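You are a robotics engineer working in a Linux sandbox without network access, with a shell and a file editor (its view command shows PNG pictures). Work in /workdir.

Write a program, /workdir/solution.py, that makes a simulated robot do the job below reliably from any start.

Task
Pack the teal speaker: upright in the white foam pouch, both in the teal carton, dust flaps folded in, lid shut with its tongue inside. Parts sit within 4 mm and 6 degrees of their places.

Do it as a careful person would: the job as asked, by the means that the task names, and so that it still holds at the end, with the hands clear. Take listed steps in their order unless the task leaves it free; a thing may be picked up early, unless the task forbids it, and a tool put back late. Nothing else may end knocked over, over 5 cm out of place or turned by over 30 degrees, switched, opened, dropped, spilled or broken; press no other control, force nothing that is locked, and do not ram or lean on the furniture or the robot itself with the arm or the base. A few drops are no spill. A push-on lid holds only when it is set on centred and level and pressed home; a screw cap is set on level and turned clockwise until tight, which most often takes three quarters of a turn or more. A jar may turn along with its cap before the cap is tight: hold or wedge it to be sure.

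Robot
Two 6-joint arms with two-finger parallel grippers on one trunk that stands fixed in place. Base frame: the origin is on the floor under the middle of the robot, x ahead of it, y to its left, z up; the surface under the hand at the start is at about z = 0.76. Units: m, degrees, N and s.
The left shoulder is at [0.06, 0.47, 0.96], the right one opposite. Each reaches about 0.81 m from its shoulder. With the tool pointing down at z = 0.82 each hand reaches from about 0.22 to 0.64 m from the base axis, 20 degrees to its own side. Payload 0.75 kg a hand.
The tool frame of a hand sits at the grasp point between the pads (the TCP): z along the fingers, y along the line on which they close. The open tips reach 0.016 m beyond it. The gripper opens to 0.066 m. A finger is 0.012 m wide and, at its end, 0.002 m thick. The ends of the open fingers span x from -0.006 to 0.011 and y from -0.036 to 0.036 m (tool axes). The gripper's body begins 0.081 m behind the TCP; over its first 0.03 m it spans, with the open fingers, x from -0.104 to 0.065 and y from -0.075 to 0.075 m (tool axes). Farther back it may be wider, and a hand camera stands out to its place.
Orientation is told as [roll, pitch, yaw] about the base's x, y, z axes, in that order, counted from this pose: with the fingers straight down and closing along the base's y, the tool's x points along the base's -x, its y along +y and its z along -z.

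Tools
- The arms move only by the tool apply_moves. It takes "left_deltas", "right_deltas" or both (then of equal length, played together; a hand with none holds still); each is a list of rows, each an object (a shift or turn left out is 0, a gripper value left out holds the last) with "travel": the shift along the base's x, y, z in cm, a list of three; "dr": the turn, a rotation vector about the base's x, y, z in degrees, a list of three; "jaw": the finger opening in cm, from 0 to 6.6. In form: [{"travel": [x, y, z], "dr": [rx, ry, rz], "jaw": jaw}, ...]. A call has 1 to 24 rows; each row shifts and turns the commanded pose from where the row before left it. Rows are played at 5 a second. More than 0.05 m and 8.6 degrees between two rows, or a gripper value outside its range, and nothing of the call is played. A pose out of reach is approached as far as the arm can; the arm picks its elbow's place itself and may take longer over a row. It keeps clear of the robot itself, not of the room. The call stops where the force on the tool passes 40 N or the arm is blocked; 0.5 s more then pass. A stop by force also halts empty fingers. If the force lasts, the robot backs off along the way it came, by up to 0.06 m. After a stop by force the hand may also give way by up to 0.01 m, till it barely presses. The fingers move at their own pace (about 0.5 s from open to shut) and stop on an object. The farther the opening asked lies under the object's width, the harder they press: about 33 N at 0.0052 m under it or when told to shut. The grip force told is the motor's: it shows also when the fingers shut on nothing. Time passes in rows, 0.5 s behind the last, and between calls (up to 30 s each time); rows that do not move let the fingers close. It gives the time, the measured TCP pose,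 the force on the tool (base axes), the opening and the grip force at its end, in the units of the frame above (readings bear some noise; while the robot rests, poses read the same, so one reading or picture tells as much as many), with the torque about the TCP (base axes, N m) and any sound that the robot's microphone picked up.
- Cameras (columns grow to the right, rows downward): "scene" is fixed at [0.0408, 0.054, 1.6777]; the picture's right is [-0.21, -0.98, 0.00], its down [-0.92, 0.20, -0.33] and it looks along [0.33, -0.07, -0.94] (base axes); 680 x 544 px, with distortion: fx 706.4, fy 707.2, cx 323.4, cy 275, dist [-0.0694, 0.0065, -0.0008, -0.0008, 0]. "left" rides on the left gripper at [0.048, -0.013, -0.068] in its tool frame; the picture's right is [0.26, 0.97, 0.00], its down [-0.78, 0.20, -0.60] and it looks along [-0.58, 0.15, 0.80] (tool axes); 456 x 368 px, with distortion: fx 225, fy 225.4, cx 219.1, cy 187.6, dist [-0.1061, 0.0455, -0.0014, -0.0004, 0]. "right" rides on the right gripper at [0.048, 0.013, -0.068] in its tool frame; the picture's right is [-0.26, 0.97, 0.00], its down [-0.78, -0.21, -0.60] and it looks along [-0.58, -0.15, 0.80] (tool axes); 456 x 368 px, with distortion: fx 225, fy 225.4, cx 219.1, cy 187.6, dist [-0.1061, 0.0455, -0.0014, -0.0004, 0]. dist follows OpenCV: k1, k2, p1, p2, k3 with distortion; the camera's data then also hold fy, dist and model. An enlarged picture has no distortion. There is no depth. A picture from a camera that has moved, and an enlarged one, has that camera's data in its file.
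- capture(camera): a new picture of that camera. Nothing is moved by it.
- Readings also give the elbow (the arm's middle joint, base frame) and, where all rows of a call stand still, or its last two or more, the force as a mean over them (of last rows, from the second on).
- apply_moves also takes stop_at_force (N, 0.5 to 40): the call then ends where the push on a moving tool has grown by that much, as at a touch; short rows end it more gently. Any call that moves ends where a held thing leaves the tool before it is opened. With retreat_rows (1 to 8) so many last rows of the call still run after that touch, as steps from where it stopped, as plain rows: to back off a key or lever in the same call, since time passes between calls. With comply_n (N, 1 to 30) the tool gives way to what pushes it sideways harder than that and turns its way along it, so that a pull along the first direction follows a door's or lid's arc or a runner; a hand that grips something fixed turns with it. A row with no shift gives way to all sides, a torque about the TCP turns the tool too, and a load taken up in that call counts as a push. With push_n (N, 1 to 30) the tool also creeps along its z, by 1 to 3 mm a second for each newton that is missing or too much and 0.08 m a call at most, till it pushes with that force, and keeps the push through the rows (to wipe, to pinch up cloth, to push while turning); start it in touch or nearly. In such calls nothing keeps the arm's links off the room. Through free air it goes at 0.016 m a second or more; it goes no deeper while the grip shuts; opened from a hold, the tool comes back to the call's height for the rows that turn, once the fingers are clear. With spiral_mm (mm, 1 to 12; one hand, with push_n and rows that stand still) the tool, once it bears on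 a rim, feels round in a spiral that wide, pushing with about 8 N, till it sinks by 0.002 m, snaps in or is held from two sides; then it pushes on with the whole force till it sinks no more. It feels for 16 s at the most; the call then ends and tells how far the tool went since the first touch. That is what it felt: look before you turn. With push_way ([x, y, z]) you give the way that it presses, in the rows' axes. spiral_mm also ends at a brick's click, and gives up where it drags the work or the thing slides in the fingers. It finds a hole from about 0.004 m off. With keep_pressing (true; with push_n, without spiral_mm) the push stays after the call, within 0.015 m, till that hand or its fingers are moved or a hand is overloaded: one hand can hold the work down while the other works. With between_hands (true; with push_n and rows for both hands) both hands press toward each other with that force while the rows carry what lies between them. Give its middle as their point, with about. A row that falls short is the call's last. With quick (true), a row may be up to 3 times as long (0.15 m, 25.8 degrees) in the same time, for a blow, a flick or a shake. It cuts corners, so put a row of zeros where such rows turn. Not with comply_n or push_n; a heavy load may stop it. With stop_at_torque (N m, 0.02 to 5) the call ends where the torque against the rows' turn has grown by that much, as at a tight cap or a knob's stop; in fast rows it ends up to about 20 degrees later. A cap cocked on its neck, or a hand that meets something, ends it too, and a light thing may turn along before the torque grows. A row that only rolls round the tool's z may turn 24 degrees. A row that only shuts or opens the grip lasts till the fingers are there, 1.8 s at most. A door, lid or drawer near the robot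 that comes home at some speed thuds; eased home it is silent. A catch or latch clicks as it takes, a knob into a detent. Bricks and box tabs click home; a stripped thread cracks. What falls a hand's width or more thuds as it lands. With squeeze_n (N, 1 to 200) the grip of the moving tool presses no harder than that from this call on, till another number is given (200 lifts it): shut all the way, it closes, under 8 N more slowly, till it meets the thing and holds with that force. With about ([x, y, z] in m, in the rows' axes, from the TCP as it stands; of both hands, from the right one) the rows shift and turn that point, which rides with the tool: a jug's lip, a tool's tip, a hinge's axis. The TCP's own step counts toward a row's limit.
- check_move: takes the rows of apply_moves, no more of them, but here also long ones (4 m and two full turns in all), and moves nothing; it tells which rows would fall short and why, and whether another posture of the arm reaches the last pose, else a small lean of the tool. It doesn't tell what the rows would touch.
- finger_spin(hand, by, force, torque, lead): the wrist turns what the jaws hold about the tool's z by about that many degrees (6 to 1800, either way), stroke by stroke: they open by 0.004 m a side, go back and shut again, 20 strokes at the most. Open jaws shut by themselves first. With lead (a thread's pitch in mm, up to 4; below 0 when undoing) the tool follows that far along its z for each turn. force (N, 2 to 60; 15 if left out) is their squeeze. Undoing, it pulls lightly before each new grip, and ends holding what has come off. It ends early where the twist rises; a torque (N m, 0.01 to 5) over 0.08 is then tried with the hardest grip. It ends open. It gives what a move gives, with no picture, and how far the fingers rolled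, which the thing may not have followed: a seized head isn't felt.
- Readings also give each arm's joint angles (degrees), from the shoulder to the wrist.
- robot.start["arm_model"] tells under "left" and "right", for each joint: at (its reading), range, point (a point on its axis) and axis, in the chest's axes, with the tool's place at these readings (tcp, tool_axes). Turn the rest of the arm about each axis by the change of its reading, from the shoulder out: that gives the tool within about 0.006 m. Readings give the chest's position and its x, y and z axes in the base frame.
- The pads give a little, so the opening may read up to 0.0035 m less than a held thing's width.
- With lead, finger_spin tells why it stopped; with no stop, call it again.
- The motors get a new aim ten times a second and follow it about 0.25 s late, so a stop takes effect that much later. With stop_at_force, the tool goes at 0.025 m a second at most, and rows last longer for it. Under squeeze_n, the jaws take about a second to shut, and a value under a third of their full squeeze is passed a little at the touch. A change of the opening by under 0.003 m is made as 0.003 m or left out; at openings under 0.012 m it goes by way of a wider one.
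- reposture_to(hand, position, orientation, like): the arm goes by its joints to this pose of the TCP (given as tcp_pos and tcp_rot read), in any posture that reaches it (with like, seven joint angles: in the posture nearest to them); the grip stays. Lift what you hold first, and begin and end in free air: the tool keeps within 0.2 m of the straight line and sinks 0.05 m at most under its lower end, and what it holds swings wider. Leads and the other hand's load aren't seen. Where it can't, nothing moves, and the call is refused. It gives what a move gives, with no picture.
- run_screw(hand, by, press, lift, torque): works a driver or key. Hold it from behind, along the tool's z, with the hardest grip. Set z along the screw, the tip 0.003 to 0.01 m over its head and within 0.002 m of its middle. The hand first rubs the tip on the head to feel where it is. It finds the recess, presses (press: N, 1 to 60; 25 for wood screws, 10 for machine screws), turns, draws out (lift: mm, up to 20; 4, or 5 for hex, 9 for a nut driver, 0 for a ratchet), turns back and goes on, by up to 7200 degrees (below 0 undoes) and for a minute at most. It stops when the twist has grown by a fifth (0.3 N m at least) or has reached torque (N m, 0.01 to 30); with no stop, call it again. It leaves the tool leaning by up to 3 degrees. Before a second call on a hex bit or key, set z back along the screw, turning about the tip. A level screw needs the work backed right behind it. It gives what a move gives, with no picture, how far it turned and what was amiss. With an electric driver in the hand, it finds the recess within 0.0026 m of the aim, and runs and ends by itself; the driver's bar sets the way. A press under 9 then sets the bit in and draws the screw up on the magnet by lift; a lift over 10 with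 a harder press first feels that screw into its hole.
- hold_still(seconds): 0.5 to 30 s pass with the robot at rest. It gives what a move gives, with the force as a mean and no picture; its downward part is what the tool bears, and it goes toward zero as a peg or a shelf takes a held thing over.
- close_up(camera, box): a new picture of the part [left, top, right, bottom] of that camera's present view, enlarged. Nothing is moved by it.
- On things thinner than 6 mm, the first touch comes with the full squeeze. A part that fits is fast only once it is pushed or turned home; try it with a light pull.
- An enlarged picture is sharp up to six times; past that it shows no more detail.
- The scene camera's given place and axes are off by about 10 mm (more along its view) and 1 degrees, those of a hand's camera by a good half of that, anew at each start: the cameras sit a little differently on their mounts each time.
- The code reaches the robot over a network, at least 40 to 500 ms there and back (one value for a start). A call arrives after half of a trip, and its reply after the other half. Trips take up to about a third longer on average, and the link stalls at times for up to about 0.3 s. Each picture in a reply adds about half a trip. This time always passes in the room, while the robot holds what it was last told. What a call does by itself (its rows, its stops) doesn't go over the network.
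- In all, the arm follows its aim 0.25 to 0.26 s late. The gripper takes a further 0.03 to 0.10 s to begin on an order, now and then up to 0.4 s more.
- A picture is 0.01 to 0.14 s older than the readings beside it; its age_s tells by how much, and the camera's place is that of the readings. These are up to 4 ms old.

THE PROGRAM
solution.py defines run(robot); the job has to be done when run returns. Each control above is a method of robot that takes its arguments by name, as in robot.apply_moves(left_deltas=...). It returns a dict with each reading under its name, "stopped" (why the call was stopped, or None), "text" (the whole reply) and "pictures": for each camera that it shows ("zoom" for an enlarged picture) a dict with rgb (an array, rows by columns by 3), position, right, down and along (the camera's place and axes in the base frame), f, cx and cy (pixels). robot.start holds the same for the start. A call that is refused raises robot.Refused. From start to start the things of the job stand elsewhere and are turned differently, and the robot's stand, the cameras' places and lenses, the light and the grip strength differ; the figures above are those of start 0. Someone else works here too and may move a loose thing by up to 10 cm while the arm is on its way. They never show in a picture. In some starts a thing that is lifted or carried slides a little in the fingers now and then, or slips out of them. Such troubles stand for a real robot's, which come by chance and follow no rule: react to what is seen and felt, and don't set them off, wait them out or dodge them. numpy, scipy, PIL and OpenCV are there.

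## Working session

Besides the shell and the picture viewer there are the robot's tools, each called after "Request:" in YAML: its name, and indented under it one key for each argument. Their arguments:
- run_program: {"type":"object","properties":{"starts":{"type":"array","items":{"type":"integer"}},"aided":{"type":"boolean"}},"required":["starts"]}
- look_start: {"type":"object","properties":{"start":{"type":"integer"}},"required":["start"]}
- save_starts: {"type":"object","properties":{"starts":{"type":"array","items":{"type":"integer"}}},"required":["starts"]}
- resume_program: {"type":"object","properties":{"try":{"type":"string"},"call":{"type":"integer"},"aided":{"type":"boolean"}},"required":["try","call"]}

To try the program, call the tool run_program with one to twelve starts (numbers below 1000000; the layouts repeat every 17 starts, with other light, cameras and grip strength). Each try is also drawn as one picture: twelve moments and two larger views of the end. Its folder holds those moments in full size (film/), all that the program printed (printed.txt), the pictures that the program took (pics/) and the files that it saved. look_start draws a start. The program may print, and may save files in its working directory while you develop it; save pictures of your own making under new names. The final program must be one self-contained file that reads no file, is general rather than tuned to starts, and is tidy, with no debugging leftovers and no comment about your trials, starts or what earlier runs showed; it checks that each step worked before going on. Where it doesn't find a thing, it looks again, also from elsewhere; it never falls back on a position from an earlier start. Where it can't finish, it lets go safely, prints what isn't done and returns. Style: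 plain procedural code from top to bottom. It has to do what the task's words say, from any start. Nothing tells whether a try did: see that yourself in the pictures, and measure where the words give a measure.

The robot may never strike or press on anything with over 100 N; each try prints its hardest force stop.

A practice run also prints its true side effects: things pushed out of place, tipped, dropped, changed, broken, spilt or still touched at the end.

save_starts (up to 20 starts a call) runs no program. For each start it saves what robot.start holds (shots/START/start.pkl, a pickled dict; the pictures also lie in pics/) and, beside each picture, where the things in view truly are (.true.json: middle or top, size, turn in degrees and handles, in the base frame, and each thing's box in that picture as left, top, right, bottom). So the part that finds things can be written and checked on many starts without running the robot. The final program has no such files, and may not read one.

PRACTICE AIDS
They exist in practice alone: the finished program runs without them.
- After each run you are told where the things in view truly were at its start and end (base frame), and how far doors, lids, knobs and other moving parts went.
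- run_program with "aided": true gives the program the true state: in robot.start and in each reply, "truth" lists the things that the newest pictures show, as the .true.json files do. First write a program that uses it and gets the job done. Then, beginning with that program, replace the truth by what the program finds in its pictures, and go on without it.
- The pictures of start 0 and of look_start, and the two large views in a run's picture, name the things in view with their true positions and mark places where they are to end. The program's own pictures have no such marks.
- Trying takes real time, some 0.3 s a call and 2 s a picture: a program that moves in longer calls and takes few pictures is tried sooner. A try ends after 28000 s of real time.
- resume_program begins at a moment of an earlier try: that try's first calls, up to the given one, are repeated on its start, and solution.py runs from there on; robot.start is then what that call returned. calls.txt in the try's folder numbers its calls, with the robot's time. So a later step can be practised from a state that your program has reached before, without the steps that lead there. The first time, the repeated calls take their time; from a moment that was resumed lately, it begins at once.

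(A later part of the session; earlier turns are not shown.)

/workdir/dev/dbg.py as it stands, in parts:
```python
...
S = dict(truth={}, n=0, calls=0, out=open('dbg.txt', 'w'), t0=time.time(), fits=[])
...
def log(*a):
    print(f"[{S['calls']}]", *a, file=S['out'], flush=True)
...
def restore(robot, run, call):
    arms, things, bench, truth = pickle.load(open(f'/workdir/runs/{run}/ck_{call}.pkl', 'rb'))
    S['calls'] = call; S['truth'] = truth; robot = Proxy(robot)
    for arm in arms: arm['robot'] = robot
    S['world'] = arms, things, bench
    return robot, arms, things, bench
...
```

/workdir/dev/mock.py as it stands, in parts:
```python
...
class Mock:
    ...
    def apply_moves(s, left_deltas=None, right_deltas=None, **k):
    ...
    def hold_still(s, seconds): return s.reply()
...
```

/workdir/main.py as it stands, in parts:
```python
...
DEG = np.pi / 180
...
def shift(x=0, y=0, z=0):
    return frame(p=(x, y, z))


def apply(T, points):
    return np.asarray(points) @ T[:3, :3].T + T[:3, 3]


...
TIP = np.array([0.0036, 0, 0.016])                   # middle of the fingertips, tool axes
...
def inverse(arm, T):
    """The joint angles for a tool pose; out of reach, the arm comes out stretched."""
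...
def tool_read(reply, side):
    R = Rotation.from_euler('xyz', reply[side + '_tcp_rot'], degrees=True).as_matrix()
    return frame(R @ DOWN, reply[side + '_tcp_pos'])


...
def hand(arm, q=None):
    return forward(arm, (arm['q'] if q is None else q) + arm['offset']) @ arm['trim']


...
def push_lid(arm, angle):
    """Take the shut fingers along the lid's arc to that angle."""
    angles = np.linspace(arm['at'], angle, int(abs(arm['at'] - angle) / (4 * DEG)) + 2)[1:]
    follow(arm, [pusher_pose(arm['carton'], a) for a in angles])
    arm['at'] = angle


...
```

```bash
cd /workdir; for r in 023_start5 030_start5 021_start5; do echo == $r; cat runs/$r/dbg.txt runs/$r/printed.txt | grep -v "look\|follow\|settle" | sed 's/  */ /g; s/pou .*spe [^t]*t0//' | cut -c1-130 | head -42; done; cat runs/023_start5/solution.py | tail -25
```

```text
== 023_start5
[217] push 62 t=411.2 None F [6.1, 9.3, -1.8] car [362. 106. 819.] 1.0 t 0 [10.1, 10.1, 51.1, 82.0]
[219] push 20 t=414.3 None F [-6.1, -8.0, 2.7] car [362. 106. 819.] 1.0 t 0 [3.2, 3.2, 17.9, 82.1]
[222] push 62 t=438.3 None F [5.9, 9.0, -1.9] car [362. 106. 819.] 1.0 t 0 [7.6, 7.6, 42.0, 82.8]
[223] ! apply_moves None heard: thud
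[224] push -3 t=441.9 None F [-3.5, -7.9, 5.7] car [362. 106. 819.] 1.0 t 0 [0.6, 0.6, -0.0, 0.5]
[227] push 62 t=456.5 None F [5.9, 9.4, -2.8] car [362. 106. 819.] 1.0 t 0 [3.7, 3.7, 21.1, 18.1]
[229] push -3 t=460.2 None F [-6.3, -7.1, 4.2] car [362. 106. 819.] 1.0 t 0 [0.6, 0.6, -0.0, 0.4]
[231] end t=462.6 None F [-6.3, -7.1, 4.2] car [362. 106. 819.] 1.0 t 0 [3.7, 3.7, 21.1, 18.0]
== 030_start5
[225] unfold 5.0/63.9[41.5,110.1] 5.7/67.1[40.8,110.6] 5.0/63.8[41.5,110.1] 3.7/56.0[43.1,109.6]
[227] free t=420.0 None F [6.8, 10.0, -4.5] car [362. 106. 819.] 1.0 t 0 [4.4, 4.4, 25.5, 62.5]
[232] above t=429.1 None F [6.8, 10.0, -4.5] car [362. 106. 819.] 1.0 t 0 [4.4, 4.4, 25.5, 62.5]
[235] before t=433.1 [0.5 0.1 0.6] F [6.8, 10.0, -4.5] car [362. 106. 819.] 1.0 t 0 [4.4, 4.4, 25.5, 62.5]
[245] ! apply_moves None heard: thud
[258] in 25.5/62.5[39.7,137.1](43.6,133.0) 25.8/65.0[39.2,136.9](42.1,131.2) 27.1/74.2[37.0,136.7](40.0,129.8) 28.3/85.8[34.1,136.
[260] right near (27.0, 100.1)
[280] down 26.9/100.1[30.9,132.9] 26.7/100.1[30.9,132.6] 25.1/102.5[30.6,130.7] 23.8/104.2[30.4,129.1] 19.9/108.6[29.8,124.7] 18.1
[282] away t=478.3 None F [5.4, -4.9, -2.7] car [362. 106. 819.] 1.0 t 0 [4.4, 1.7, 7.9, 93.5]
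[285] ! apply_moves None heard: thud, thud
[286] shut 3.7/91.1[34.0,106.3] -0.0/87.8[34.1,102.0]
[296] release -0.0/87.8[34.1,102.0] -0.0/87.8[34.1,102.0] 0.0/87.8[34.1,102.0] 0.0/87.8[34.1,102.0] 0.0/87.8[34.1,102.0]
[298] end t=493.7 None F [6.3, 8.3, -3.1] car [362. 106. 819.] 1.0 t 0 [4.4, 0.6, 0.0, 87.8]
[300] later t=515.2 None F [6.3, 8.3, -3.1] car [362. 106. 819.] 1.0 t 0 [4.4, 0.6, 0.0, 87.8]
[300] checkpoint 300 car [362, 106, 819] 1.0 t0 f+ 4.4 f- 0.6 lid 0.0  tongue 87.8 t=515.2 real=383
== 021_start5
[218] before t=411.7 [ 0.2 0.3 -2.9] F None car [362. 106. 819.] 1.0 t 0 [3.3, 3.3, 18.6, 82.0]
[220] tuck 35.0 t=413.5 [-1.3 -0.3 -0.6] F None car [362. 106. 819.] 1.0 t 0 [3.3, 3.3, 18.6, 82.1]
[222] tuck 33.8 t=415.4 [-0.1 -0.5 -0.1] F None car [362. 106. 819.] 1.0 t 0 [3.3, 3.3, 18.5, 89.5]
[224] tuck 32.6 t=417.3 [-0.6 0.5 0. ] F None car [362. 106. 819.] 1.0 t 0 [3.3, 3.3, 18.5, 91.3]
[226] tuck 31.4 t=419.2 [ 0.4 -0.1 -0.5] F None car [362. 106. 819.] 1.0 t 0 [3.3, 3.3, 18.5, 110.0]
[229] push 17.5 [0. 1.6 0.1] t=422.1 None F [2.7, 3.0, -2.4] car [362. 106. 819.] 1.0 t 0 [3.2, 3.2, 18.2, 98.0]
[232] push 15.0 [0.8 1.8 3.3] t=424.9 None F [4.7, 5.9, -1.9] car [362. 106. 819.] 1.0 t 0 [3.4, 3.4, 19.0, 98.3]
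[235] push 12.5 [-0.8 0.1 -5.5] t=427.7 None F [-3.0, -3.9, 2.4] car [362. 106. 819.] 1.0 t 0 [1.5, 1.5, 6.0, 92.5]
[237] away t=430.2 None F [-3.0, -3.9, 2.4] car [362. 106. 819.] 1.0 t 0 [1.4, 1.4, 5.5, 92.3]
[239] push 4 [ 0.1 1.2 -1.7] t=432.2 None F [-3.9, -5.6, 3.1] car [362. 106. 819.] 1.0 t 0 [0.8, 0.8, 1.3, 91.6]
[240] ! apply_moves None heard: thud
[241] push -3 [-1.7 1.5 3.5] t=434.1 None F [-5.6, -6.0, 6.0] car [362. 106. 819.] 1.0 t 0 [0.6, 0.6, -0.0, 91.5]
[244] end t=438.5 None F [-5.6, -6.0, 6.0] car [362. 106. 819.] 1.0 t 0 [4.0, 4.0, 22.8, 92.2]
[246] later t=450.0 None F [-5.6, -6.0, 6.0] car [362. 106. 819.] 1.0 t 0 [4.0, 4.0, 22.8, 92.2]
[248] later t=461.5 None F [-5.6, -6.0, 6.0] car [362. 106. 819.] 1.0 t 0 [4.0, 4.0, 22.8, 92.2]
[250] later t=473.0 None F [-5.6, -6.0, 6.0] car [362. 106. 819.] 1.0 t 0 [4.0, 4.0, 22.8, 92.2]
[250] checkpoint 250 car [362, 106, 819] 1.0 t0 f+ 4.0 f- 4.0 lid 22.8  tongue 92.2 t=473.0 real=739
import sys; sys.path.insert(0, '/workdir/dev')
from exp import *
def run(robot):
    x = X(robot, '020_start5', 215); L, R = x.arms; robot = x.robot
    CL, CR = pickle.load(open('/workdir/runs/020_start5/poses.pkl', 'rb'))
    push = lambda a, r=0.052: CR @ slanted(arc(r, a*DEG), -90*DEG, 60*DEG)
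    def go(a, b):
        r = drive(R, [joints_for(R, push(u)) for u in np.linspace(a, b, int(abs(a-b)/6)+2)[1:]], touching=True); S['F'] = r['right_force']
        x.see(f'push {b}')
    go(20, 62); go(62, 20); robot.hold_still(seconds=20); go(20, 62); go(62, -3); robot.hold_still(seconds=10); go(-3, 62)
    go(62, -3); move(R, [shift(z=0.06) @ hand(R)]); x.see('end')
```

```bash
cd /workdir; for r in 020_start5 017_start5 025_start5; do echo == $r; cat runs/$r/dbg.txt runs/$r/printed.txt | grep  "t=" | sed 's/  */ /g; s/pou .*spe [^t]*t0//; s/F [^c]*car/car/' | cut -c1-120 | head -32; done
```

```text
== 020_start5
[173] at tongue t=319.7 [-0.3 0.3 -1.1] car [362. 104. 819.] 1.0 t 0 [133.2, 133.0, 152.2, 100.4]
[175] pinched t=322.6 None car [362. 105. 819.] 0.0 t 0 [133.2, 133.0, 154.3, 63.8]
[177] held t=328.1 None car [362. 105. 819.] 0.0 t 0 [133.2, 133.1, 153.9, 63.4]
[179] open t=330.2 None car [362. 105. 819.] 0.0 t 0 [133.2, 133.1, 153.9, 80.0]
[181] up t=332.6 None car [362. 105. 819.] 0.0 t 0 [133.2, 133.1, 153.9, 80.0]
[193] up t=361.1 None car [362. 105. 819.] 0.0 t 0 [42.7, 42.3, 154.1, 80.5]
[196] prefold t=371.8 None car [362. 106. 819.] 1.0 t 0 [43.0, 42.6, 85.9, 81.1]
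[198] up t=374.1 None car [362. 106. 819.] 1.0 t 0 [43.1, 42.7, 105.4, 81.2]
[208] hold t=394.8 [-0.3 1.7 -0. ] car [362. 106. 819.] 1.0 t 0 [-0.0, 1.6, 105.7, 81.2]
[211] push 48 [ 0.9 1.1 -1.4] t=401.6 None car [362. 106. 819.] 1.0 t 0 [-0.0, 1.4, 51.8, 81.6]
[213] released t=404.8 None car [362. 106. 819.] 1.0 t 0 [10.2, 10.2, 51.4, 81.8]
[215] push 20 [ 0.4 0.8 -2.1] t=408.1 None car [362. 106. 819.] 1.0 t 0 [3.3, 3.3, 18.5, 81.9]
[215] checkpoint 215 car [362, 106, 819] 1.0 t0 f+ 3.3 f- 3.3 lid 18.5  tongue 81.9 t=408.1 real=430
[221] before t=415.8 [ 0.3 -0.1 1.5] car [362. 106. 819.] 1.0 t 0 [3.3, 3.3, 18.5, 82.2]
[223] tuck 40.0 t=417.7 [-0.7 0.8 -2.9] car [362. 106. 819.] 1.0 t 0 [3.3, 3.3, 18.5, 82.3]
[225] tuck 38.5 t=419.6 [ 0.4 0.8 -2.2] car [362. 107. 819.] 1.0 t 0 [3.4, 3.4, 19.3, 85.0]
[227] tuck 37.0 t=421.6 [ 0.6 2.2 -1.8] car [363. 107. 819.] 0.0 t 0 [3.5, 3.5, 19.7, 86.2]
[229] tuck 35.5 t=423.4 [ 0.6 3.3 -1.9] car [363. 107. 819.] 0.0 t 0 [3.5, 3.5, 20.1, 88.3]
[231] tuck 34.0 t=425.3 [ 0.9 3.9 -2.1] car [363. 107. 819.] 0.0 t 0 [3.5, 3.5, 20.1, 89.6]
[233] tuck 32.5 t=427.2 [ 1.2 4.7 -2.1] car [363. 106. 819.] 0.0 t 0 [3.5, 3.5, 20.1, 89.8]
[235] tuck 31.0 t=429.0 [ 2.1 5.4 -2. ] car [364. 105. 819.] 1.0 t 0 [3.5, 3.5, 20.1, 89.8]
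[237] tuck 29.5 t=430.9 [ 2.6 6. -2.2] car [365. 105. 819.] 1.0 t 0 [3.5, 3.5, 20.1, 89.7]
[239] tuck 28.0 t=432.8 [ 3. 6.8 -2.2] car [365. 104. 819.] 1.0 t 0 [3.5, 3.5, 20.1, 89.8]
[241] tuck 26.5 t=434.7 [ 3.7 7. -2.2] car [366. 103. 819.] 1.0 t 0 [3.5, 3.5, 20.0, 90.0]
[243] tuck 25.0 t=436.5 [ 4.4 7.5 -2.2] car [367. 102. 819.] 1.0 t 0 [3.5, 3.5, 20.0, 90.0]
[245] tuck 23.5 t=438.4 [ 5.2 8.1 -2.1] car [367. 101. 819.] 1.0 t 0 [3.5, 3.5, 20.0, 90.1]
[247] tuck 22.0 t=440.3 [ 5.8 8.8 -1.9] car [368. 100. 819.] 1.0 t 0 [3.5, 3.5, 20.0, 90.0]
[249] push 17 [ 6.4 -0.2 4.1] t=442.0 None car [368. 99. 819.] 1.0 t 0 [3.5, 3.5, 20.0, 89.7]
[251] push 14 [ 6.7 -0.9 6.5] t=443.6 None car [369. 99. 819.] 1.0 t 0 [3.5, 3.5, 19.9, 89.8]
[253] push 11 [ 6.9 -1.7 8.9] t=445.3 None car [369. 99. 819.] 1.0 t 0 [3.5, 3.5, 19.8, 89.8]
[255] push 8 [ 8.1 -0.3 12.6] t=447.3 None car [369. 99. 819.] 1.0 t 0 [3.5, 3.5, 19.8, 90.0]
[257] push 5 [ 8.2 -0.6 15.1] t=449.0 None car [369. 99. 819.] 1.0 t 0 [3.5, 3.5, 19.8, 90.1]
== 017_start5
[163] pinched t=300.7 None car [358. 148. 819.] 25.0 t 0 [133.1, 133.0, 152.3, 100.4]
[165] lifted t=303.0 None car [358. 149. 829.] 25.0 t 2 [133.1, 133.0, 152.3, 100.4]
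[167] carried t=306.5 None car [372. 66. 825.] 1.0 t 2 [133.2, 133.0, 152.4, 100.4]
[169] down t=308.5 None car [374. 64. 820.] 1.0 t 1 [133.2, 133.0, 152.5, 100.4]
[181] up t=338.3 None car [374. 64. 819.] 1.0 t 0 [42.7, 42.3, 152.8, 100.5]
[185] up t=349.8 None car [374. 64. 819.] 1.0 t 0 [42.9, 42.6, 99.3, 100.5]
[192] checkpoint 192 car [374, 64, 819] 1.0 t0 f+ 42.9 f- 42.6 lid 99.3  tongue 100.5 t=363.7 real=192
[196] hold t=371.2 [-0.2 0.9 0.4] car [374. 64. 819.] 1.0 t 0 [1.5, -0.0, 101.9, 100.5]
[200] push 60 [ 0.4 0.6 -2.5] t=378.6 None car [374. 64. 819.] 1.0 t 0 [1.8, -0.0, 57.4, 100.5]
[202] push 52 [ 1.1 -0.4 -1.9] t=380.7 None car [374. 64. 819.] 1.0 t 0 [1.9, -0.0, 50.1, 100.5]
[204] push 46 [ 0.7 -0.6 -1.6] t=382.7 None car [374. 64. 819.] 1.0 t 0 [2.0, -0.0, 44.1, 100.5]
[206] released t=386.1 None car [374. 64. 819.] 1.0 t 0 [8.0, 8.0, 43.8, 100.5]
[208] push 20 [ 0.4 -1.2 -2.4] t=389.0 None car [374. 64. 819.] 1.0 t 0 [3.0, 3.0, 16.4, 100.5]
[210] push 13 [-0. -0.9 -1.9] t=390.9 None car [374. 64. 819.] 1.0 t 0 [2.0, 2.0, 9.8, 100.5]
[212] push 9 [ 0.5 -0.7 -1.7] t=392.8 None car [374. 64. 819.] 1.0 t 0 [1.5, 1.5, 6.2, 100.5]
[214] push 5 [ 0.1 -0.9 -2.7] t=394.7 None car [374. 64. 819.] 1.0 t 0 [0.8, 0.8, 1.4, 100.5]
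[216] push 0 [0.8 0. 0.7] t=396.6 None car [374. 64. 819.] 1.0 t 0 [0.6, 0.6, -0.0, 100.5]
[218] push -4 [1. 1.7 4.2] t=398.6 None car [374. 64. 819.] 1.0 t 0 [0.6, 0.6, -0.0, 100.5]
[220] push -8 [0.6 2.3 7.7] t=400.4 None car [374. 64. 819.] 1.0 t 0 [0.6, 0.6, -0.0, 100.5]
[222] end t=402.6 None car [374. 64. 819.] 1.0 t 0 [5.3, 5.3, 31.0, 100.5]
[223] checkpoint 223 car [374, 64, 819] 1.0 t0 f+ 5.3 f- 5.3 lid 31.0  tongue 100.5 t=402.6 real=345
== 025_start5
[163] held 52 t=322.8 None car [358. 148. 819.] 25.0 t 0 [133.2, 133.1, 55.0, 100.5]
[165] free t=326.0 None car [358. 148. 819.] 25.0 t 0 [133.2, 133.1, 80.5, 100.5]
[168] held 32 t=349.2 None car [358. 148. 819.] 25.0 t 0 [133.3, 133.2, 36.0, 100.5]
[170] free t=352.5 None car [358. 148. 819.] 25.0 t 0 [133.3, 133.2, 58.8, 100.5]
[173] held 20 t=375.3 None car [358. 148. 819.] 25.0 t 0 [133.4, 133.3, 17.2, 100.5]
[175] free t=378.5 None car [358. 148. 819.] 25.0 t 0 [133.4, 133.3, 41.2, 100.5]
[178] held 8 t=401.3 None car [358. 148. 819.] 25.0 t 0 [137.0, 137.0, 6.8, 100.5]
[180] free t=404.6 None car [358. 148. 819.] 25.0 t 0 [137.1, 137.1, 32.6, 100.5]
[183] held -4 t=427.3 None car [358. 148. 819.] 25.0 t 0 [147.8, 147.8, -0.0, 100.5]
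[185] free t=430.6 None car [358. 148. 819.] 25.0 t 0 [147.9, 147.9, 26.8, 100.5]
[188] held -4 t=452.7 None car [358. 148. 819.] 25.0 t 0 [148.4, 148.4, -0.0, 100.5]
[190] free t=456.1 None car [358. 148. 819.] 25.0 t 0 [148.4, 148.4, 26.8, 100.5]
[190] checkpoint 190 car [358, 148, 819] 25.0 t0 f+ 148.4 f- 148.4 lid 26.8  tongue 100.5 t=456.1 real=678
```

```bash
cd /workdir; for r in 034_start9 033_start7 034_start10 034_start3; do echo == $r; grep -h "heard\|push \|follow" runs/$r/dbg.txt | sed 's/  */ /g; s/follow miss.*lid/lid/; s/! apply_moves None//' | awk '{n=substr($1,2)+0} n>=160 && n<=292' | cut -c1-90 | grep -v "lid \(1[0-9][0-9]\|[4-9][0-9]\)" | head -34; done; cat runs/035_start10/solution.py | tail -12
```

```text
== 034_start9
[171]  heard: thud
[172] push 46.0 tips [ -0.4 -5.3 154.1] F [-6.1, -9.7, 1.2]
[174] lid 26.7 tongue 37.6
[174] push 26.0 tips [ 0.2 6.3 141.9] F [-4.7, -7.5, 2.2]
[177] lid 19.4 tongue 37.9
[177] push 20.2 tips [ -0.2 8.2 136.7] F [-4.5, -8.2, 3.2]
[181]  heard: thud
[181] lid 20.9 tongue 105.9
[183]  heard: thud
[183] lid 1.6 tongue 89.4
[183] push 4.2 tips [ -0.3 13. 124.5] F [-3.3, -6.5, 2.7]
[186]  heard: thud
[186] lid -0.0 tongue 87.8
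[186] push -5.0 tips [ 0.8 14.8 123. ] F [-4.0, -6.4, 5.8]
[187]  heard: thud
[187] lid 29.4 tongue 58.0
[187] push 29.0 tips [ 0.1 5. 143.1] F [5.9, 9.1, -2.6]
[190]  heard: thud
[190] lid -0.0 tongue 0.5
[190] push -5.0 tips [ -0.7 14.1 122.7] F [-3.7, -6.1, 6.6]
[191] lid 29.6 tongue 23.0
[191] push 29.0 tips [ -0.9 6.6 144. ] F [5.2, 10.1, -5.2]
[194] lid 14.2 tongue 23.4
[194] push 17.0 tips [ -0.5 10.2 133.3] F [-5.0, -7.0, 2.4]
[196] lid 19.2 tongue 23.5
[196] push 22.0 tips [ -0.1 10.3 137. ] F [4.3, 9.9, -3.7]
[201] lid 25.5 tongue 78.8
[203]  heard: thud
[205]  heard: thud, thud
[205] lid -0.0 tongue 87.8
[205] push 2.0 tips [ 0.2 13.7 122.9] F [-5.1, -7.2, 3.0]
[208] lid -0.0 tongue 87.8
[208] push -5.0 tips [ 1.4 15.4 123. ] F [0.8, 0.0, 5.4]
[209] lid 0.0 tongue 87.8
== 033_start7
[207]  heard: thud | stops so far: 1, the hardest at 44 N
[207] follow miss [-2.3 1.2 2.4] elbow 88
[210]  heard: thud | stops so far: 1, the hardest at 44 N
[211] follow miss [1.4 1.3 2. ] elbow 91
[219] follow miss [0.4 1.9 4.9] elbow 109
[233]  heard: thud, thud | stops so far: 1, the hardest at 44 N
[234] follow miss [-0.6 -2.1 -5. ] elbow 71
[234] push 46.0 tips [ -0.8 -6.2 151. ] F [-7.1, -9.6, 0.7]
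[236] follow miss [-0.5 -1.2 -5.9] elbow 68
[236] push 26.0 tips [ -0.6 5.8 137.6] F [-6.9, -10.7, 2.0]
[241]  heard: thud | stops so far: 1, the hardest at 44 N
[241] follow miss [-0.5 0.2 -1.1] elbow 116
[245]  heard: thud | stops so far: 1, the hardest at 44 N
[245] follow miss [-0.3 -2.1 -6.2] elbow 67
[245] push 11.2 tips [ -0.5 10. 126.1] F [-5.2, -7.5, 3.0]
[248]  heard: thud | stops so far: 1, the hardest at 44 N
[248] follow miss [ 0.5 -0.6 -2. ] elbow 66
[248] push 4.8 tips [ 0.4 12.8 125. ] F [-5.8, -8.1, 3.9]
[249]  heard: thud | stops so far: 1, the hardest at 44 N
[249] follow miss [-0.1 -1. -7.9] elbow 68
[249] push 32.0 tips [ -0.2 3.1 139.8] F [6.9, 9.6, -3.9]
[252] follow miss [ 0. -1.8 -5.6] elbow 68
[252] push 29.6 tips [ -0.2 3.5 140.4] F [5.4, 6.1, -2.1]
[254] follow miss [0.4 0. 2. ] elbow 67
[254] push 26.6 tips [ 0.4 6.7 146. ] F [-5.8, -9.0, 1.5]
[256] follow miss [ 0.8 -0.3 -5.5] elbow 67
[256] push 18.3 tips [ 0.8 9.6 132.3] F [-4.6, -7.4, 2.5]
[260] follow miss [-0.1 2.9 -1.7] elbow 116
[268] follow miss [ 1.4 -1. -4.3] elbow 66
[268] push 9.8 tips [ 1.3 11.3 126.9] F [-5.8, -7.4, 2.0]
[271] follow miss [ 0.9 -0.2 -1.4] elbow 66
[271] push 5.0 tips [ 0.9 13. 125.8] F [-6.9, -8.5, 2.6]
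[272] follow miss [ 1.5 -0.2 -7. ] elbow 67
[272] push 24.3 tips [ 1.5 7.3 135.3] F [6.9, 10.8, -4.7]
== 034_start10
[160] lid 27.8 tongue 37.0
[160] push 26.0 tips [ 0.2 5.9 143.5] F [-4.2, -8.1, 2.3]
[163] lid 19.8 tongue 37.5
[163] push 20.2 tips [ 0.4 8.7 138.6] F [-5.0, -8.5, 2.4]
[167]  heard: thud
[167] lid 19.8 tongue 104.7
[169] lid 3.4 tongue 109.0
[169] push 4.7 tips [ 0.4 13.5 128.8] F [-4.7, -7.0, 3.7]
[172]  heard: thud
[172] lid -0.0 tongue 87.8
[172] push -5.0 tips [ 1.7 15.7 125.1] F [-0.3, 0.8, 4.9]
[173]  heard: thud
[173] lid 29.1 tongue 59.8
[173] push 29.0 tips [ 0.2 5.5 144. ] F [5.7, 9.4, -4.1]
[176]  heard: thud
[176] lid -0.0 tongue 0.5
[176] push -5.0 tips [ -0.1 15.2 125.3] F [-3.8, -6.1, 6.3]
[177] lid 28.6 tongue 22.7
[177] push 29.0 tips [ 0.2 5.7 143.9] F [6.3, 10.1, -3.8]
[180] lid 18.9 tongue 23.1
[180] push 19.9 tips [ 0.1 9.6 138.3] F [-5.3, -8.0, 1.6]
[184]  heard: thud
[184] lid 19.0 tongue 102.5
[188] lid 7.5 tongue 110.0
[188] push 5.8 tips [ 1.1 13.6 131.5] F [-4.1, -7.3, 4.1]
[191]  heard: thud, thud
[191] lid -0.0 tongue 87.8
[191] push -5.0 tips [ 1.5 15.6 125.1] F [0.5, -1.9, 6.1]
[192]  heard: thud
[192] lid 28.8 tongue 64.0
[192] push 29.0 tips [ -0.1 5.4 144.1] F [7.0, 9.6, -3.8]
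[195]  heard: thud
[195] lid -0.0 tongue 0.5
[195] push -5.0 tips [ 0.7 15.4 125.3] F [-1.7, -2.7, 5.4]
== 034_start3
[161] lid 3.0 tongue 103.0
[161] push 4.4 tips [ 0.2 13.5 128.3] F [-2.8, -4.6, 2.8]
[164]  heard: thud
[164] lid -0.0 tongue 87.8
[164] push -5.0 tips [ 0.2 15.6 124.6] F [-2.7, -4.3, 5.0]
[165]  heard: thud
[165] lid 27.3 tongue 56.0
[165] push 29.0 tips [ -0.6 4.5 142.6] F [6.8, 9.7, -3.8]
[168]  heard: thud
[168] lid -0.0 tongue 0.5
[168] push -5.0 tips [ -0.5 15.6 124.6] F [-2.8, -4.9, 6.8]
[169] lid 27.9 tongue 23.3
[169] push 29.0 tips [ -0.3 4.9 142.9] F [5.8, 8.1, -4.0]
[172] lid 19.3 tongue 23.6
[172] push 20.7 tips [ -0.7 8.2 138.3] F [-5.5, -7.2, 1.6]
[176] lid 11.4 tongue 29.4
[195] lid 25.6 tongue 23.6
[195] push 26.0 tips [ -0.4 5.9 142.5] F [-5.7, -7.5, 1.4]
[198] lid 19.4 tongue 23.8
[198] push 21.4 tips [ 0.6 8.8 138.8] F [-5.0, -8.3, 2.2]
[202] lid 20.6 tongue 72.1
[204]  heard: thud
[206] lid 4.3 tongue 104.8
[206] push 5.7 tips [ -0.1 13.9 129.6] F [-3.0, -6.4, 2.0]
[209]  heard: thud, thud
[209] lid -0.0 tongue 87.8
[209] push -5.0 tips [ -0.2 15.3 124.6] F [-4.3, -6.0, 5.3]
[210]  heard: thud
[210] lid 28.5 tongue 59.7
[210] push 29.0 tips [ 0.2 4.2 144.3] F [5.8, 8.0, -4.3]
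[213]  heard: thud
[213] lid -0.0 tongue 0.5
[213] push -5.0 tips [ 0.7 15.8 124.7] F [-3.6, -6.2, 6.1]
[214] lid 27.0 tongue 23.5
    def miss(c):
        arms = pickle.load(open(f'/workdir/runs/{c[0]}/ck_{c[1]}.pkl', 'rb'))[0]
        return norm(forward(arms[0], arms[0]['q'])[:3, 3] - x)
    c = min(cands, key=miss)
    robot, arms, things, bench = restore(robot, *c)
    front, rear = arms
    say = lambda tag: print(tag, S.get('clock'), state(['lid', 'tongue']), S['reply'].get('right_force'))
    m.push_lid(rear, -5 * DEG); say('pressed')
    robot.hold_still(seconds=8)
    m.push_lid(rear, 29 * DEG); say('released')
    robot.hold_still(seconds=10)
    m.drive(rear, [], touching=True); say('later')
```

```bash
cd /workdir; cat > dev/exp.py <<'EOF'
import sys; sys.path.insert(0, '/workdir/dev')
import dbg
from dbg import *
def run(robot):
    robot, arms, things, bench = restore(robot, '034_start10', 171)
    front, rear = arms
    now = lambda k: S['truth'][k]['now']
    def tipz(): return round(apply(inv(rear['carton']) @ hand(rear), TIP)[2]*1000, 1)
    def say(tag): log('##', tag, S.get('clock'), 'lid', now('lid'), 'tongue', now('tongue'), 'z', tipz(), S['reply'].get('right_force'))
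    def rows(dz, n=1, **k):
        r = robot.apply_moves(right_deltas=[dict(travel=[0, 0, dz*100/n])]*n + [{}], **k)
        rear.update(q=inverse(rear, tool_read(r, 'right')), aim=shift(z=dz) @ rear['aim'])
    def wait(s): robot.hold_still(seconds=s); rows(0)
    def creep_up(tag, first):
        rows(first, 4); say(tag + ' up first'); total = first
        for _ in range(14):
            rows(0.0012, 2); total += 0.0012; say(tag + ' up')
            if now('lid') > 5 or tipz() > z0 + 7: break
        wait(3); say(tag + ' waited')
        return total
    rows(-0.005, 3); say('pressed'); z0 = tipz()
    t = creep_up('soft', 0.004)
    if now('lid') < 1: return
    rows(-t - 0.022, 8); say('hard'); wait(2); say('hard')
    t = creep_up('hard', 0.028) - 0.022
    if now('lid') < 1: return
    rows(-t - 0.012, 1); say('slam'); 
    t = creep_up('slam', 0.018)
    if now('lid') < 1: return
    rear['at'] = 8 * DEG
    for a in (12, 16, 20, 24):
        m.push_lid(rear, a * DEG); say('at %d' % a)
    wait(4); say('rest'); rows(0.03, 2); say('lifted'); wait(2); say('free')
EOF
cp dev/exp.py solution.py
```

```text
(no output)
```

Request:
resume_program:
  try: "034_start10"
  call: 171
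  aided: true

```text
start 10: the program ran to its end; ended at 420 s after 18 calls; force stops 0; side effects: none; picture: runs/037_start10/film.png
truly, at the start (base frame, m): teal carton middle [0.384, 0.16, 0.819], turned 148.0 degrees; white foam pouch middle [0.464, -0.063, 0.805], turned -117.0 degrees; teal speaker middle [0.34, -0.131, 0.808], turned -51.0 degrees; left teal dust flap middle [0.328, 0.197, 0.889], turned to 132.0 degrees (shut 0.0, open 90.0); tongue of the teal carton middle [0.426, 0.228, 0.926], turned to 100.0 degrees (shut 90.0, open 0.0); teal carton lid middle [0.416, 0.211, 0.899], turned to 140.1 degrees (shut 0.0, open 90.0); right teal dust flap middle [0.442, 0.126, 0.889], turned to 132.0 degrees (shut 0.0, open 90.0); volume knob middle [0.604, 0.083, 0.85], turned to 60.0 degrees (shut 0.0, open 120.0); power key middle [0.607, 0.056, 0.846], slid to -0.0 (shut 0.0, open 0.002); portable speaker middle [0.605, 0.059, 0.802], turned -86.0 degrees; left dust flap middle [0.673, 0.156, 0.894], turned to 90.0 degrees (shut 0.0, open 90.0); volume knob middle [0.613, -0.037, 0.85], turned to 60.0 degrees (shut 0.0, open 120.0); right dust flap middle [0.671, 0.268, 0.894], turned to 90.0 degrees (shut 0.0, open 90.0); power key middle [0.612, -0.064, 0.846], slid to -0.0 (shut 0.0, open 0.002); tuck flap middle [0.703, 0.213, 0.952], turned to 12.0 degrees (shut 90.0, open 0.0); check scale tare button middle [0.324, -0.435, 0.779], slid to -0.0 (shut 0.0, open 0.002)
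truly, at the end (base frame, m): teal carton middle [0.342, 0.133, 0.819], turned 6.0 degrees; teal carton lid middle [0.342, 0.131, 0.878], turned to 0.4 degrees (shut 0.0, open 90.0); tongue of the teal carton middle [0.338, 0.165, 0.871], turned to 88.2 degrees (shut 90.0, open 0.0); volume knob middle [0.604, 0.083, 0.85], turned to 60.0 degrees (shut 0.0, open 120.0); power key middle [0.607, 0.056, 0.846], slid to -0.0 (shut 0.0, open 0.002); portable speaker middle [0.605, 0.059, 0.802], turned -86.0 degrees; volume knob middle [0.613, -0.037, 0.85], turned to 60.0 degrees (shut 0.0, open 120.0); left dust flap middle [0.673, 0.156, 0.894], turned to 90.0 degrees (shut 0.0, open 90.0); right dust flap middle [0.671, 0.268, 0.894], turned to 90.0 degrees (shut 0.0, open 90.0); power key middle [0.612, -0.064, 0.846], slid to -0.0 (shut 0.0, open 0.002); portable speaker middle [0.61, -0.061, 0.802], turned -96.0 degrees; speaker carton middle [0.671, 0.212, 0.819], turned 91.0 degrees; tuck flap middle [0.703, 0.213, 0.952], turned to 12.0 degrees (shut 90.0, open 0.0); carton lid middle [0.705, 0.213, 0.911], turned to 90.0 degrees (shut 0.0, open 90.0); volume knob middle [0.615, -0.157, 0.85], turned to 60.0 degrees (shut 0.0, open 120.0); left dust flap middle [0.75, 0.163, 0.894], turned to 90.0 degrees (shut 0.0, open 90.0)
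truly, parts that move: left teal dust flap turns from 0 (shut) to 90 (open) degrees: 132 at the start, 132 to 132 on the way, 132 at the end; tongue of the teal carton turns from 90 (shut) to 0 (open) degrees: 100 at the start, 87.8 to 100 on the way, 88.2 at the end; teal carton lid turns from 0 (shut) to 90 (open) degrees: 140.1 at the start, -0 to 140.1 on the way, 0.4 at the end; right teal dust flap turns from 0 (shut) to 90 (open) degrees: 132 at the start, 132 to 132 on the way, 132 at the end; volume knob turns from 0 (shut) to 120 (open) degrees: 60 at the start, 60 to 60 on the way, 60 at the end; power key slides from 0 (shut) to 2 (open) mm: -0 at the start, -0 to -0 on the way, -0 at the end; left dust flap turns from 0 (shut) to 90 (open) degrees: 90 at the start, 90 to 90 on the way, 90 at the end; volume knob turns from 0 (shut) to 120 (open) degrees: 60 at the start, 60 to 60 on the way, 60 at the end
```

```bash
cd /workdir; cat runs/037_start10/dbg.txt | cut -c1-120
```

```text
[172]   ! apply_moves None heard: thud
[172] ## pressed 389.1 lid -0.0 tongue 87.8 z 125.3 [-1.5, -2.8, 3.6]
[173] ## soft up first 391.2 lid -0.0 tongue 87.8 z 125.2 [-3.3, -6.0, 1.8]
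[174] ## soft up 392.9 lid -0.0 tongue 87.8 z 125.2 [-3.0, -5.3, 1.4]
[175] ## soft up 394.5 lid -0.0 tongue 87.8 z 125.2 [-2.2, -3.9, 1.3]
[176] ## soft up 396.2 lid -0.0 tongue 87.8 z 125.2 [-2.1, -2.8, 0.3]
[177] ## soft up 397.8 lid -0.0 tongue 87.8 z 125.1 [-0.9, -2.1, 0.9]
[178] ## soft up 399.4 lid -0.0 tongue 87.8 z 124.9 [0.1, -0.2, -1.2]
[179] ## soft up 401.1 lid -0.0 tongue 87.8 z 125.0 [1.1, 0.7, -1.0]
[180] ## soft up 402.6 lid -0.0 tongue 87.8 z 125.0 [0.9, 2.3, -1.3]
[181] ## soft up 404.2 lid -0.0 tongue 87.8 z 124.9 [-0.1, -0.9, -1.7]
[182] ## soft up 405.8 lid 0.1 tongue 87.9 z 125.0 [-0.5, -0.5, -2.0]
[183] ## soft up 407.5 lid 0.4 tongue 88.2 z 125.2 [0.8, -0.3, -2.1]
[184] ## soft up 409.1 lid 0.4 tongue 88.2 z 125.4 [0.4, -0.2, -3.1]
[185] ## soft up 410.6 lid 0.4 tongue 88.2 z 125.7 [1.0, 1.1, -4.3]
[186] ## soft up 412.2 lid 0.4 tongue 88.2 z 125.9 [1.1, 2.1, -3.6]
[187] ## soft up 413.9 lid 0.4 tongue 88.2 z 126.3 [1.0, 3.0, -4.4]
[189] ## soft waited 419.4 lid 0.4 tongue 88.2 z 127.9 [2.2, 2.3, -4.0]
```

```bash
cd /workdir
cat > dev/exp.py <<'EOF'
import sys; sys.path.insert(0, '/workdir/dev')
import dbg
from dbg import *
def run(robot):
    robot, arms, things, bench = restore(robot, '034_start10', 171)
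    front, rear = arms
    now = lambda k: S['truth'][k]['now']
    def tip(): return (apply(inv(rear['carton']) @ hand(rear), TIP)*1000).round(1)
    def say(tag): log('##', tag, S.get('clock'), 'lid', now('lid'), 'tongue', now('tongue'), 'tip', tip(), S['reply'].get('right_force'))
    def rows(dz, n=1, **k):
        r = robot.apply_moves(right_deltas=[dict(travel=[0, 0, dz*100/n])]*n, **k)
        rear.update(q=inverse(rear, tool_read(r, 'right')), aim=shift(z=dz) @ rear['aim'])
    def wait(s): robot.hold_still(seconds=s); rows(0)
    rows(-0.005, 3); say('pressed')
    for n in (24, 12, 5, 2):
        rows(0.008, 2); rows(0.018, n); say('up in %d' % n)
        if now('lid') > 1.5: return
        wait(4); say('waited')
        rows(-0.026, 6); say('pressed')
    m.push_lid(rear, -4 * DEG); m.push_lid(rear, 29 * DEG); say('arc')
EOF
cp dev/exp.py solution.py
```

```text
(no output)
```

Request:
resume_program:
  try: "034_start10"
  call: 171
  aided: true

```text
start 10: the program ran to its end; ended at 396 s after 3 calls; force stops 0; side effects: none; picture: runs/038_start10/film.png
truly, at the start (base frame, m): teal carton middle [0.384, 0.16, 0.819], turned 148.0 degrees; white foam pouch middle [0.464, -0.063, 0.805], turned -117.0 degrees; teal speaker middle [0.34, -0.131, 0.808], turned -51.0 degrees; left teal dust flap middle [0.328, 0.197, 0.889], turned to 132.0 degrees (shut 0.0, open 90.0); tongue of the teal carton middle [0.426, 0.228, 0.926], turned to 100.0 degrees (shut 90.0, open 0.0); teal carton lid middle [0.416, 0.211, 0.899], turned to 140.1 degrees (shut 0.0, open 90.0); right teal dust flap middle [0.442, 0.126, 0.889], turned to 132.0 degrees (shut 0.0, open 90.0); volume knob middle [0.604, 0.083, 0.85], turned to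 60.0 degrees (shut 0.0, open 120.0); power key middle [0.607, 0.056, 0.846], slid to -0.0 (shut 0.0, open 0.002); portable speaker middle [0.605, 0.059, 0.802], turned -86.0 degrees; left dust flap middle [0.673, 0.156, 0.894], turned to 90.0 degrees (shut 0.0, open 90.0); volume knob middle [0.613, -0.037, 0.85], turned to 60.0 degrees (shut 0.0, open 120.0); right dust flap middle [0.671, 0.268, 0.894], turned to 90.0 degrees (shut 0.0, open 90.0); power key middle [0.612, -0.064, 0.846], slid to -0.0 (shut 0.0, open 0.002); tuck flap middle [0.703, 0.213, 0.952], turned to 12.0 degrees (shut 90.0, open 0.0); check scale tare button middle [0.324, -0.435, 0.779], slid to -0.0 (shut 0.0, open 0.002)
truly, at the end (base frame, m): teal carton middle [0.342, 0.133, 0.819], turned 6.0 degrees; teal carton lid middle [0.342, 0.131, 0.88], turned to 2.7 degrees (shut 0.0, open 90.0); tongue of the teal carton middle [0.338, 0.165, 0.874], turned to 90.2 degrees (shut 90.0, open 0.0); volume knob middle [0.604, 0.083, 0.85], turned to 60.0 degrees (shut 0.0, open 120.0); power key middle [0.607, 0.056, 0.846], slid to -0.0 (shut 0.0, open 0.002); portable speaker middle [0.605, 0.059, 0.802], turned -86.0 degrees; volume knob middle [0.613, -0.037, 0.85], turned to 60.0 degrees (shut 0.0, open 120.0); left dust flap middle [0.673, 0.156, 0.894], turned to 90.0 degrees (shut 0.0, open 90.0); power key middle [0.612, -0.064, 0.846], slid to -0.0 (shut 0.0, open 0.002); right dust flap middle [0.671, 0.268, 0.894], turned to 90.0 degrees (shut 0.0, open 90.0); portable speaker middle [0.61, -0.061, 0.802], turned -96.0 degrees; speaker carton middle [0.671, 0.212, 0.819], turned 91.0 degrees; tuck flap middle [0.703, 0.213, 0.952], turned to 12.0 degrees (shut 90.0, open 0.0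); carton lid middle [0.705, 0.213, 0.911], turned to 90.0 degrees (shut 0.0, open 90.0); volume knob middle [0.615, -0.157, 0.85], turned to 60.0 degrees (shut 0.0, open 120.0); left dust flap middle [0.75, 0.163, 0.894], turned to 90.0 degrees (shut 0.0, open 90.0)
truly, parts that move: left teal dust flap turns from 0 (shut) to 90 (open) degrees: 132 at the start, 132 to 132 on the way, 132 at the end; tongue of the teal carton turns from 90 (shut) to 0 (open) degrees: 100 at the start, 87.8 to 100 on the way, 90.2 at the end; teal carton lid turns from 0 (shut) to 90 (open) degrees: 140.1 at the start, -0 to 140.1 on the way, 2.7 at the end; right teal dust flap turns from 0 (shut) to 90 (open) degrees: 132 at the start, 132 to 132 on the way, 132 at the end; volume knob turns from 0 (shut) to 120 (open) degrees: 60 at the start, 60 to 60 on the way, 60 at the end; power key slides from 0 (shut) to 2 (open) mm: -0 at the start, -0 to -0 on the way, -0 at the end; left dust flap turns from 0 (shut) to 90 (open) degrees: 90 at the start, 90 to 90 on the way, 90 at the end; volume knob turns from 0 (shut) to 120 (open) degrees: 60 at the start, 60 to 60 on the way, 60 at the end
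```

```bash
cd /workdir; cat runs/038_start10/dbg.txt | cut -c1-140
```

```text
[172]   ! apply_moves None heard: thud
[172] ## pressed 388.9 lid -0.0 tongue 87.8 tip [  0.3  14.6 125.3] [-1.5, -2.8, 3.6]
[174] ## up in 24 396.2 lid 2.7 tongue 90.2 tip [ -1.5  14.  130.2] [0.1, -0.6, -4.0]
```

```bash
cd /workdir; cat > dev/exp.py <<'EOF'
import sys; sys.path.insert(0, '/workdir/dev')
import dbg
from dbg import *
def run(robot):
    robot, arms, things, bench = restore(robot, '034_start10', 171)
    front, rear = arms
    now = lambda k: S['truth'][k]['now']
    def tip(): return (apply(inv(rear['carton']) @ hand(rear), TIP)*1000).round(1)
    def say(tag): log('##', tag, S.get('clock'), 'lid', now('lid'), 'tongue', now('tongue'), 'tip', tip(), S['reply'].get('right_force'))
    def rows(dz, n=1, **k):
        r = robot.apply_moves(right_deltas=[dict(travel=[0, 0, dz*100/n])]*n, **k)
        rear.update(q=inverse(rear, tool_read(r, 'right')), aim=shift(z=dz) @ rear['aim'])
    def wait(s): robot.hold_still(seconds=s); rows(0)
    rows(-0.005, 3); say('pressed')
    for dwell, n in ((0, 24), (0, 24), (10, 24), (0, 12), (0, 5), (0, 2)):
        if dwell: wait(dwell)
        rows(0.008, 2); rows(0.018, n); say('up in %d' % n)
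        rows(0.004, 2); say('higher')
        wait(4); say('waited')
        if now('lid') > 11: return
        rows(-0.030, 7); say('pressed')
EOF
cp dev/exp.py solution.py
```

```text
(no output)
```

Request:
resume_program:
  try: "034_start10"
  call: 171
  aided: true

```text
start 10: the program ran to its end; ended at 495 s after 39 calls; force stops 0; side effects: boxed does not stay where it was left; picture: runs/039_start10/film.png
truly, at the start (base frame, m): teal carton middle [0.384, 0.16, 0.819], turned 148.0 degrees; white foam pouch middle [0.464, -0.063, 0.805], turned -117.0 degrees; teal speaker middle [0.34, -0.131, 0.808], turned -51.0 degrees; left teal dust flap middle [0.328, 0.197, 0.889], turned to 132.0 degrees (shut 0.0, open 90.0); tongue of the teal carton middle [0.426, 0.228, 0.926], turned to 100.0 degrees (shut 90.0, open 0.0); teal carton lid middle [0.416, 0.211, 0.899], turned to 140.1 degrees (shut 0.0, open 90.0); right teal dust flap middle [0.442, 0.126, 0.889], turned to 132.0 degrees (shut 0.0, open 90.0); volume knob middle [0.604, 0.083, 0.85], turned to 60.0 degrees (shut 0.0, open 120.0); power key middle [0.607, 0.056, 0.846], slid to -0.0 (shut 0.0, open 0.002); portable speaker middle [0.605, 0.059, 0.802], turned -86.0 degrees; left dust flap middle [0.673, 0.156, 0.894], turned to 90.0 degrees (shut 0.0, open 90.0); volume knob middle [0.613, -0.037, 0.85], turned to 60.0 degrees (shut 0.0, open 120.0); right dust flap middle [0.671, 0.268, 0.894], turned to 90.0 degrees (shut 0.0, open 90.0); power key middle [0.612, -0.064, 0.846], slid to -0.0 (shut 0.0, open 0.002); tuck flap middle [0.703, 0.213, 0.952], turned to 12.0 degrees (shut 90.0, open 0.0); check scale tare button middle [0.324, -0.435,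 0.779], slid to -0.0 (shut 0.0, open 0.002)
truly, at the end (base frame, m): teal carton middle [0.342, 0.133, 0.819], turned 6.0 degrees; teal carton lid middle [0.342, 0.131, 0.878], turned to 0.4 degrees (shut 0.0, open 90.0); tongue of the teal carton middle [0.338, 0.165, 0.871], turned to 88.2 degrees (shut 90.0, open 0.0); volume knob middle [0.604, 0.083, 0.85], turned to 60.0 degrees (shut 0.0, open 120.0); power key middle [0.607, 0.056, 0.846], slid to -0.0 (shut 0.0, open 0.002); portable speaker middle [0.605, 0.059, 0.802], turned -86.0 degrees; volume knob middle [0.613, -0.037, 0.85], turned to 60.0 degrees (shut 0.0, open 120.0); left dust flap middle [0.673, 0.156, 0.894], turned to 90.0 degrees (shut 0.0, open 90.0); right dust flap middle [0.671, 0.268, 0.894], turned to 90.0 degrees (shut 0.0, open 90.0); power key middle [0.612, -0.064, 0.846], slid to -0.0 (shut 0.0, open 0.002); portable speaker middle [0.61, -0.061, 0.802], turned -96.0 degrees; speaker carton middle [0.671, 0.212, 0.819], turned 91.0 degrees; tuck flap middle [0.703, 0.213, 0.952], turned to 12.0 degrees (shut 90.0, open 0.0); carton lid middle [0.705, 0.213, 0.911], turned to 90.0 degrees (shut 0.0, open 90.0); volume knob middle [0.615, -0.157, 0.85], turned to 60.0 degrees (shut 0.0, open 120.0); left dust flap middle [0.75, 0.163, 0.894], turned to 90.0 degrees (shut 0.0, open 90.0)
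truly, parts that move: left teal dust flap turns from 0 (shut) to 90 (open) degrees: 132 at the start, 132 to 132 on the way, 132 at the end; tongue of the teal carton turns from 90 (shut) to 0 (open) degrees: 100 at the start, 87.8 to 100 on the way, 88.2 at the end; teal carton lid turns from 0 (shut) to 90 (open) degrees: 140.1 at the start, -0 to 140.1 on the way, 0.4 at the end; right teal dust flap turns from 0 (shut) to 90 (open) degrees: 132 at the start, 132 to 132 on the way, 132 at the end; volume knob turns from 0 (shut) to 120 (open) degrees: 60 at the start, 60 to 60 on the way, 60 at the end; power key slides from 0 (shut) to 2 (open) mm: -0 at the start, -0 to -0 on the way, -0 at the end; left dust flap turns from 0 (shut) to 90 (open) degrees: 90 at the start, 90 to 90 on the way, 90 at the end; volume knob turns from 0 (shut) to 120 (open) degrees: 60 at the start, 60 to 60 on the way, 60 at the end
```

```bash
cd /workdir; cat runs/039_start10/dbg.txt | cut -c1-140
```

```text
[172]   ! apply_moves None heard: thud
[172] ## pressed 388.9 lid -0.0 tongue 87.8 tip [  0.3  14.6 125.3] [-1.5, -2.8, 3.6]
[174] ## up in 24 396.2 lid 2.7 tongue 90.2 tip [ -1.5  14.  130.2] [0.1, -0.6, -4.0]
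[175] ## higher 397.6 lid 2.7 tongue 90.2 tip [ -2.   14.2 133.4] [0.6, 0.7, -4.0]
[177] ## waited 403.8 lid 2.7 tongue 90.2 tip [ -1.9  14.9 136.5] [1.5, 1.7, -4.7]
[178] ## pressed 406.3 lid 2.7 tongue 90.2 tip [  0.5  16.7 127.4] [1.2, 1.2, 2.3]
[180] ## up in 24 413.5 lid 3.8 tongue 91.1 tip [ -2.7  14.4 131.4] [0.2, 0.4, -4.4]
[181] ## higher 414.9 lid 3.8 tongue 91.1 tip [ -3.1  14.7 134.6] [0.9, 0.6, -4.4]
[183] ## waited 421.2 lid 3.8 tongue 91.1 tip [ -2.7  15.4 137.9] [1.2, 1.2, -3.9]
[184] ## pressed 423.7 lid 3.8 tongue 91.1 tip [ -0.6  17.3 128.6] [0.6, 0.6, 2.7]
[188] ## up in 24 443.2 lid 0.7 tongue 88.6 tip [ -3.9  14.5 131.6] [1.1, 0.3, -5.2]
[189] ## higher 444.6 lid 0.7 tongue 88.6 tip [ -3.4  15.6 136.1] [-0.7, 0.3, -4.1]
[191] ## waited 450.9 lid 0.7 tongue 88.6 tip [ -3.1  15.8 139.1] [1.0, 1.0, -3.4]
[192] ## pressed 453.4 lid 0.7 tongue 88.6 tip [ -0.7  17.4 130.1] [0.8, 0.4, 2.3]
[194] ## up in 12 458.2 lid 0.7 tongue 88.5 tip [ -3.9  15.  131.3] [1.5, 0.9, -5.0]
[195] ## higher 459.7 lid 0.7 tongue 88.5 tip [ -4.2  15.2 135. ] [-0.1, 1.0, -4.8]
[197] ## waited 465.9 lid 0.7 tongue 88.5 tip [ -3.7  15.5 138.5] [1.3, 1.9, -4.0]
[198] ## pressed 468.5 lid 0.7 tongue 88.5 tip [ -0.8  17.4 129.4] [1.3, 1.1, 2.7]
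[200] ## up in 5 472.0 lid 8.2 tongue 93.6 tip [ -3.9  15.  131. ] [0.4, 1.2, -5.0]
[201] ## higher 473.5 lid 8.2 tongue 93.6 tip [ -4.3  15.3 135.6] [-0.5, -0.1, -5.4]
[203] ## waited 479.7 lid 8.2 tongue 93.6 tip [ -3.7  15.8 138.7] [-0.3, 0.6, -3.4]
[204] ## pressed 482.1 lid 5.6 tongue 92.3 tip [ -0.7  17.6 129.8] [1.3, 1.3, 2.3]
[206]   ! apply_moves None heard: thud
[206] ## up in 2 484.9 lid 0.4 tongue 88.2 tip [ -4.2  14.9 131.2] [0.4, 0.3, -4.6]
[207] ## higher 486.4 lid 0.4 tongue 88.2 tip [ -4.5  15.  134.7] [0.8, 1.2, -5.3]
[209] ## waited 492.7 lid 0.4 tongue 88.2 tip [ -3.9  15.5 138. ] [0.2, 1.3, -4.6]
[210] ## pressed 495.1 lid 0.4 tongue 88.2 tip [ -1.3  17.1 129.8] [1.4, 0.5, 3.2]
```

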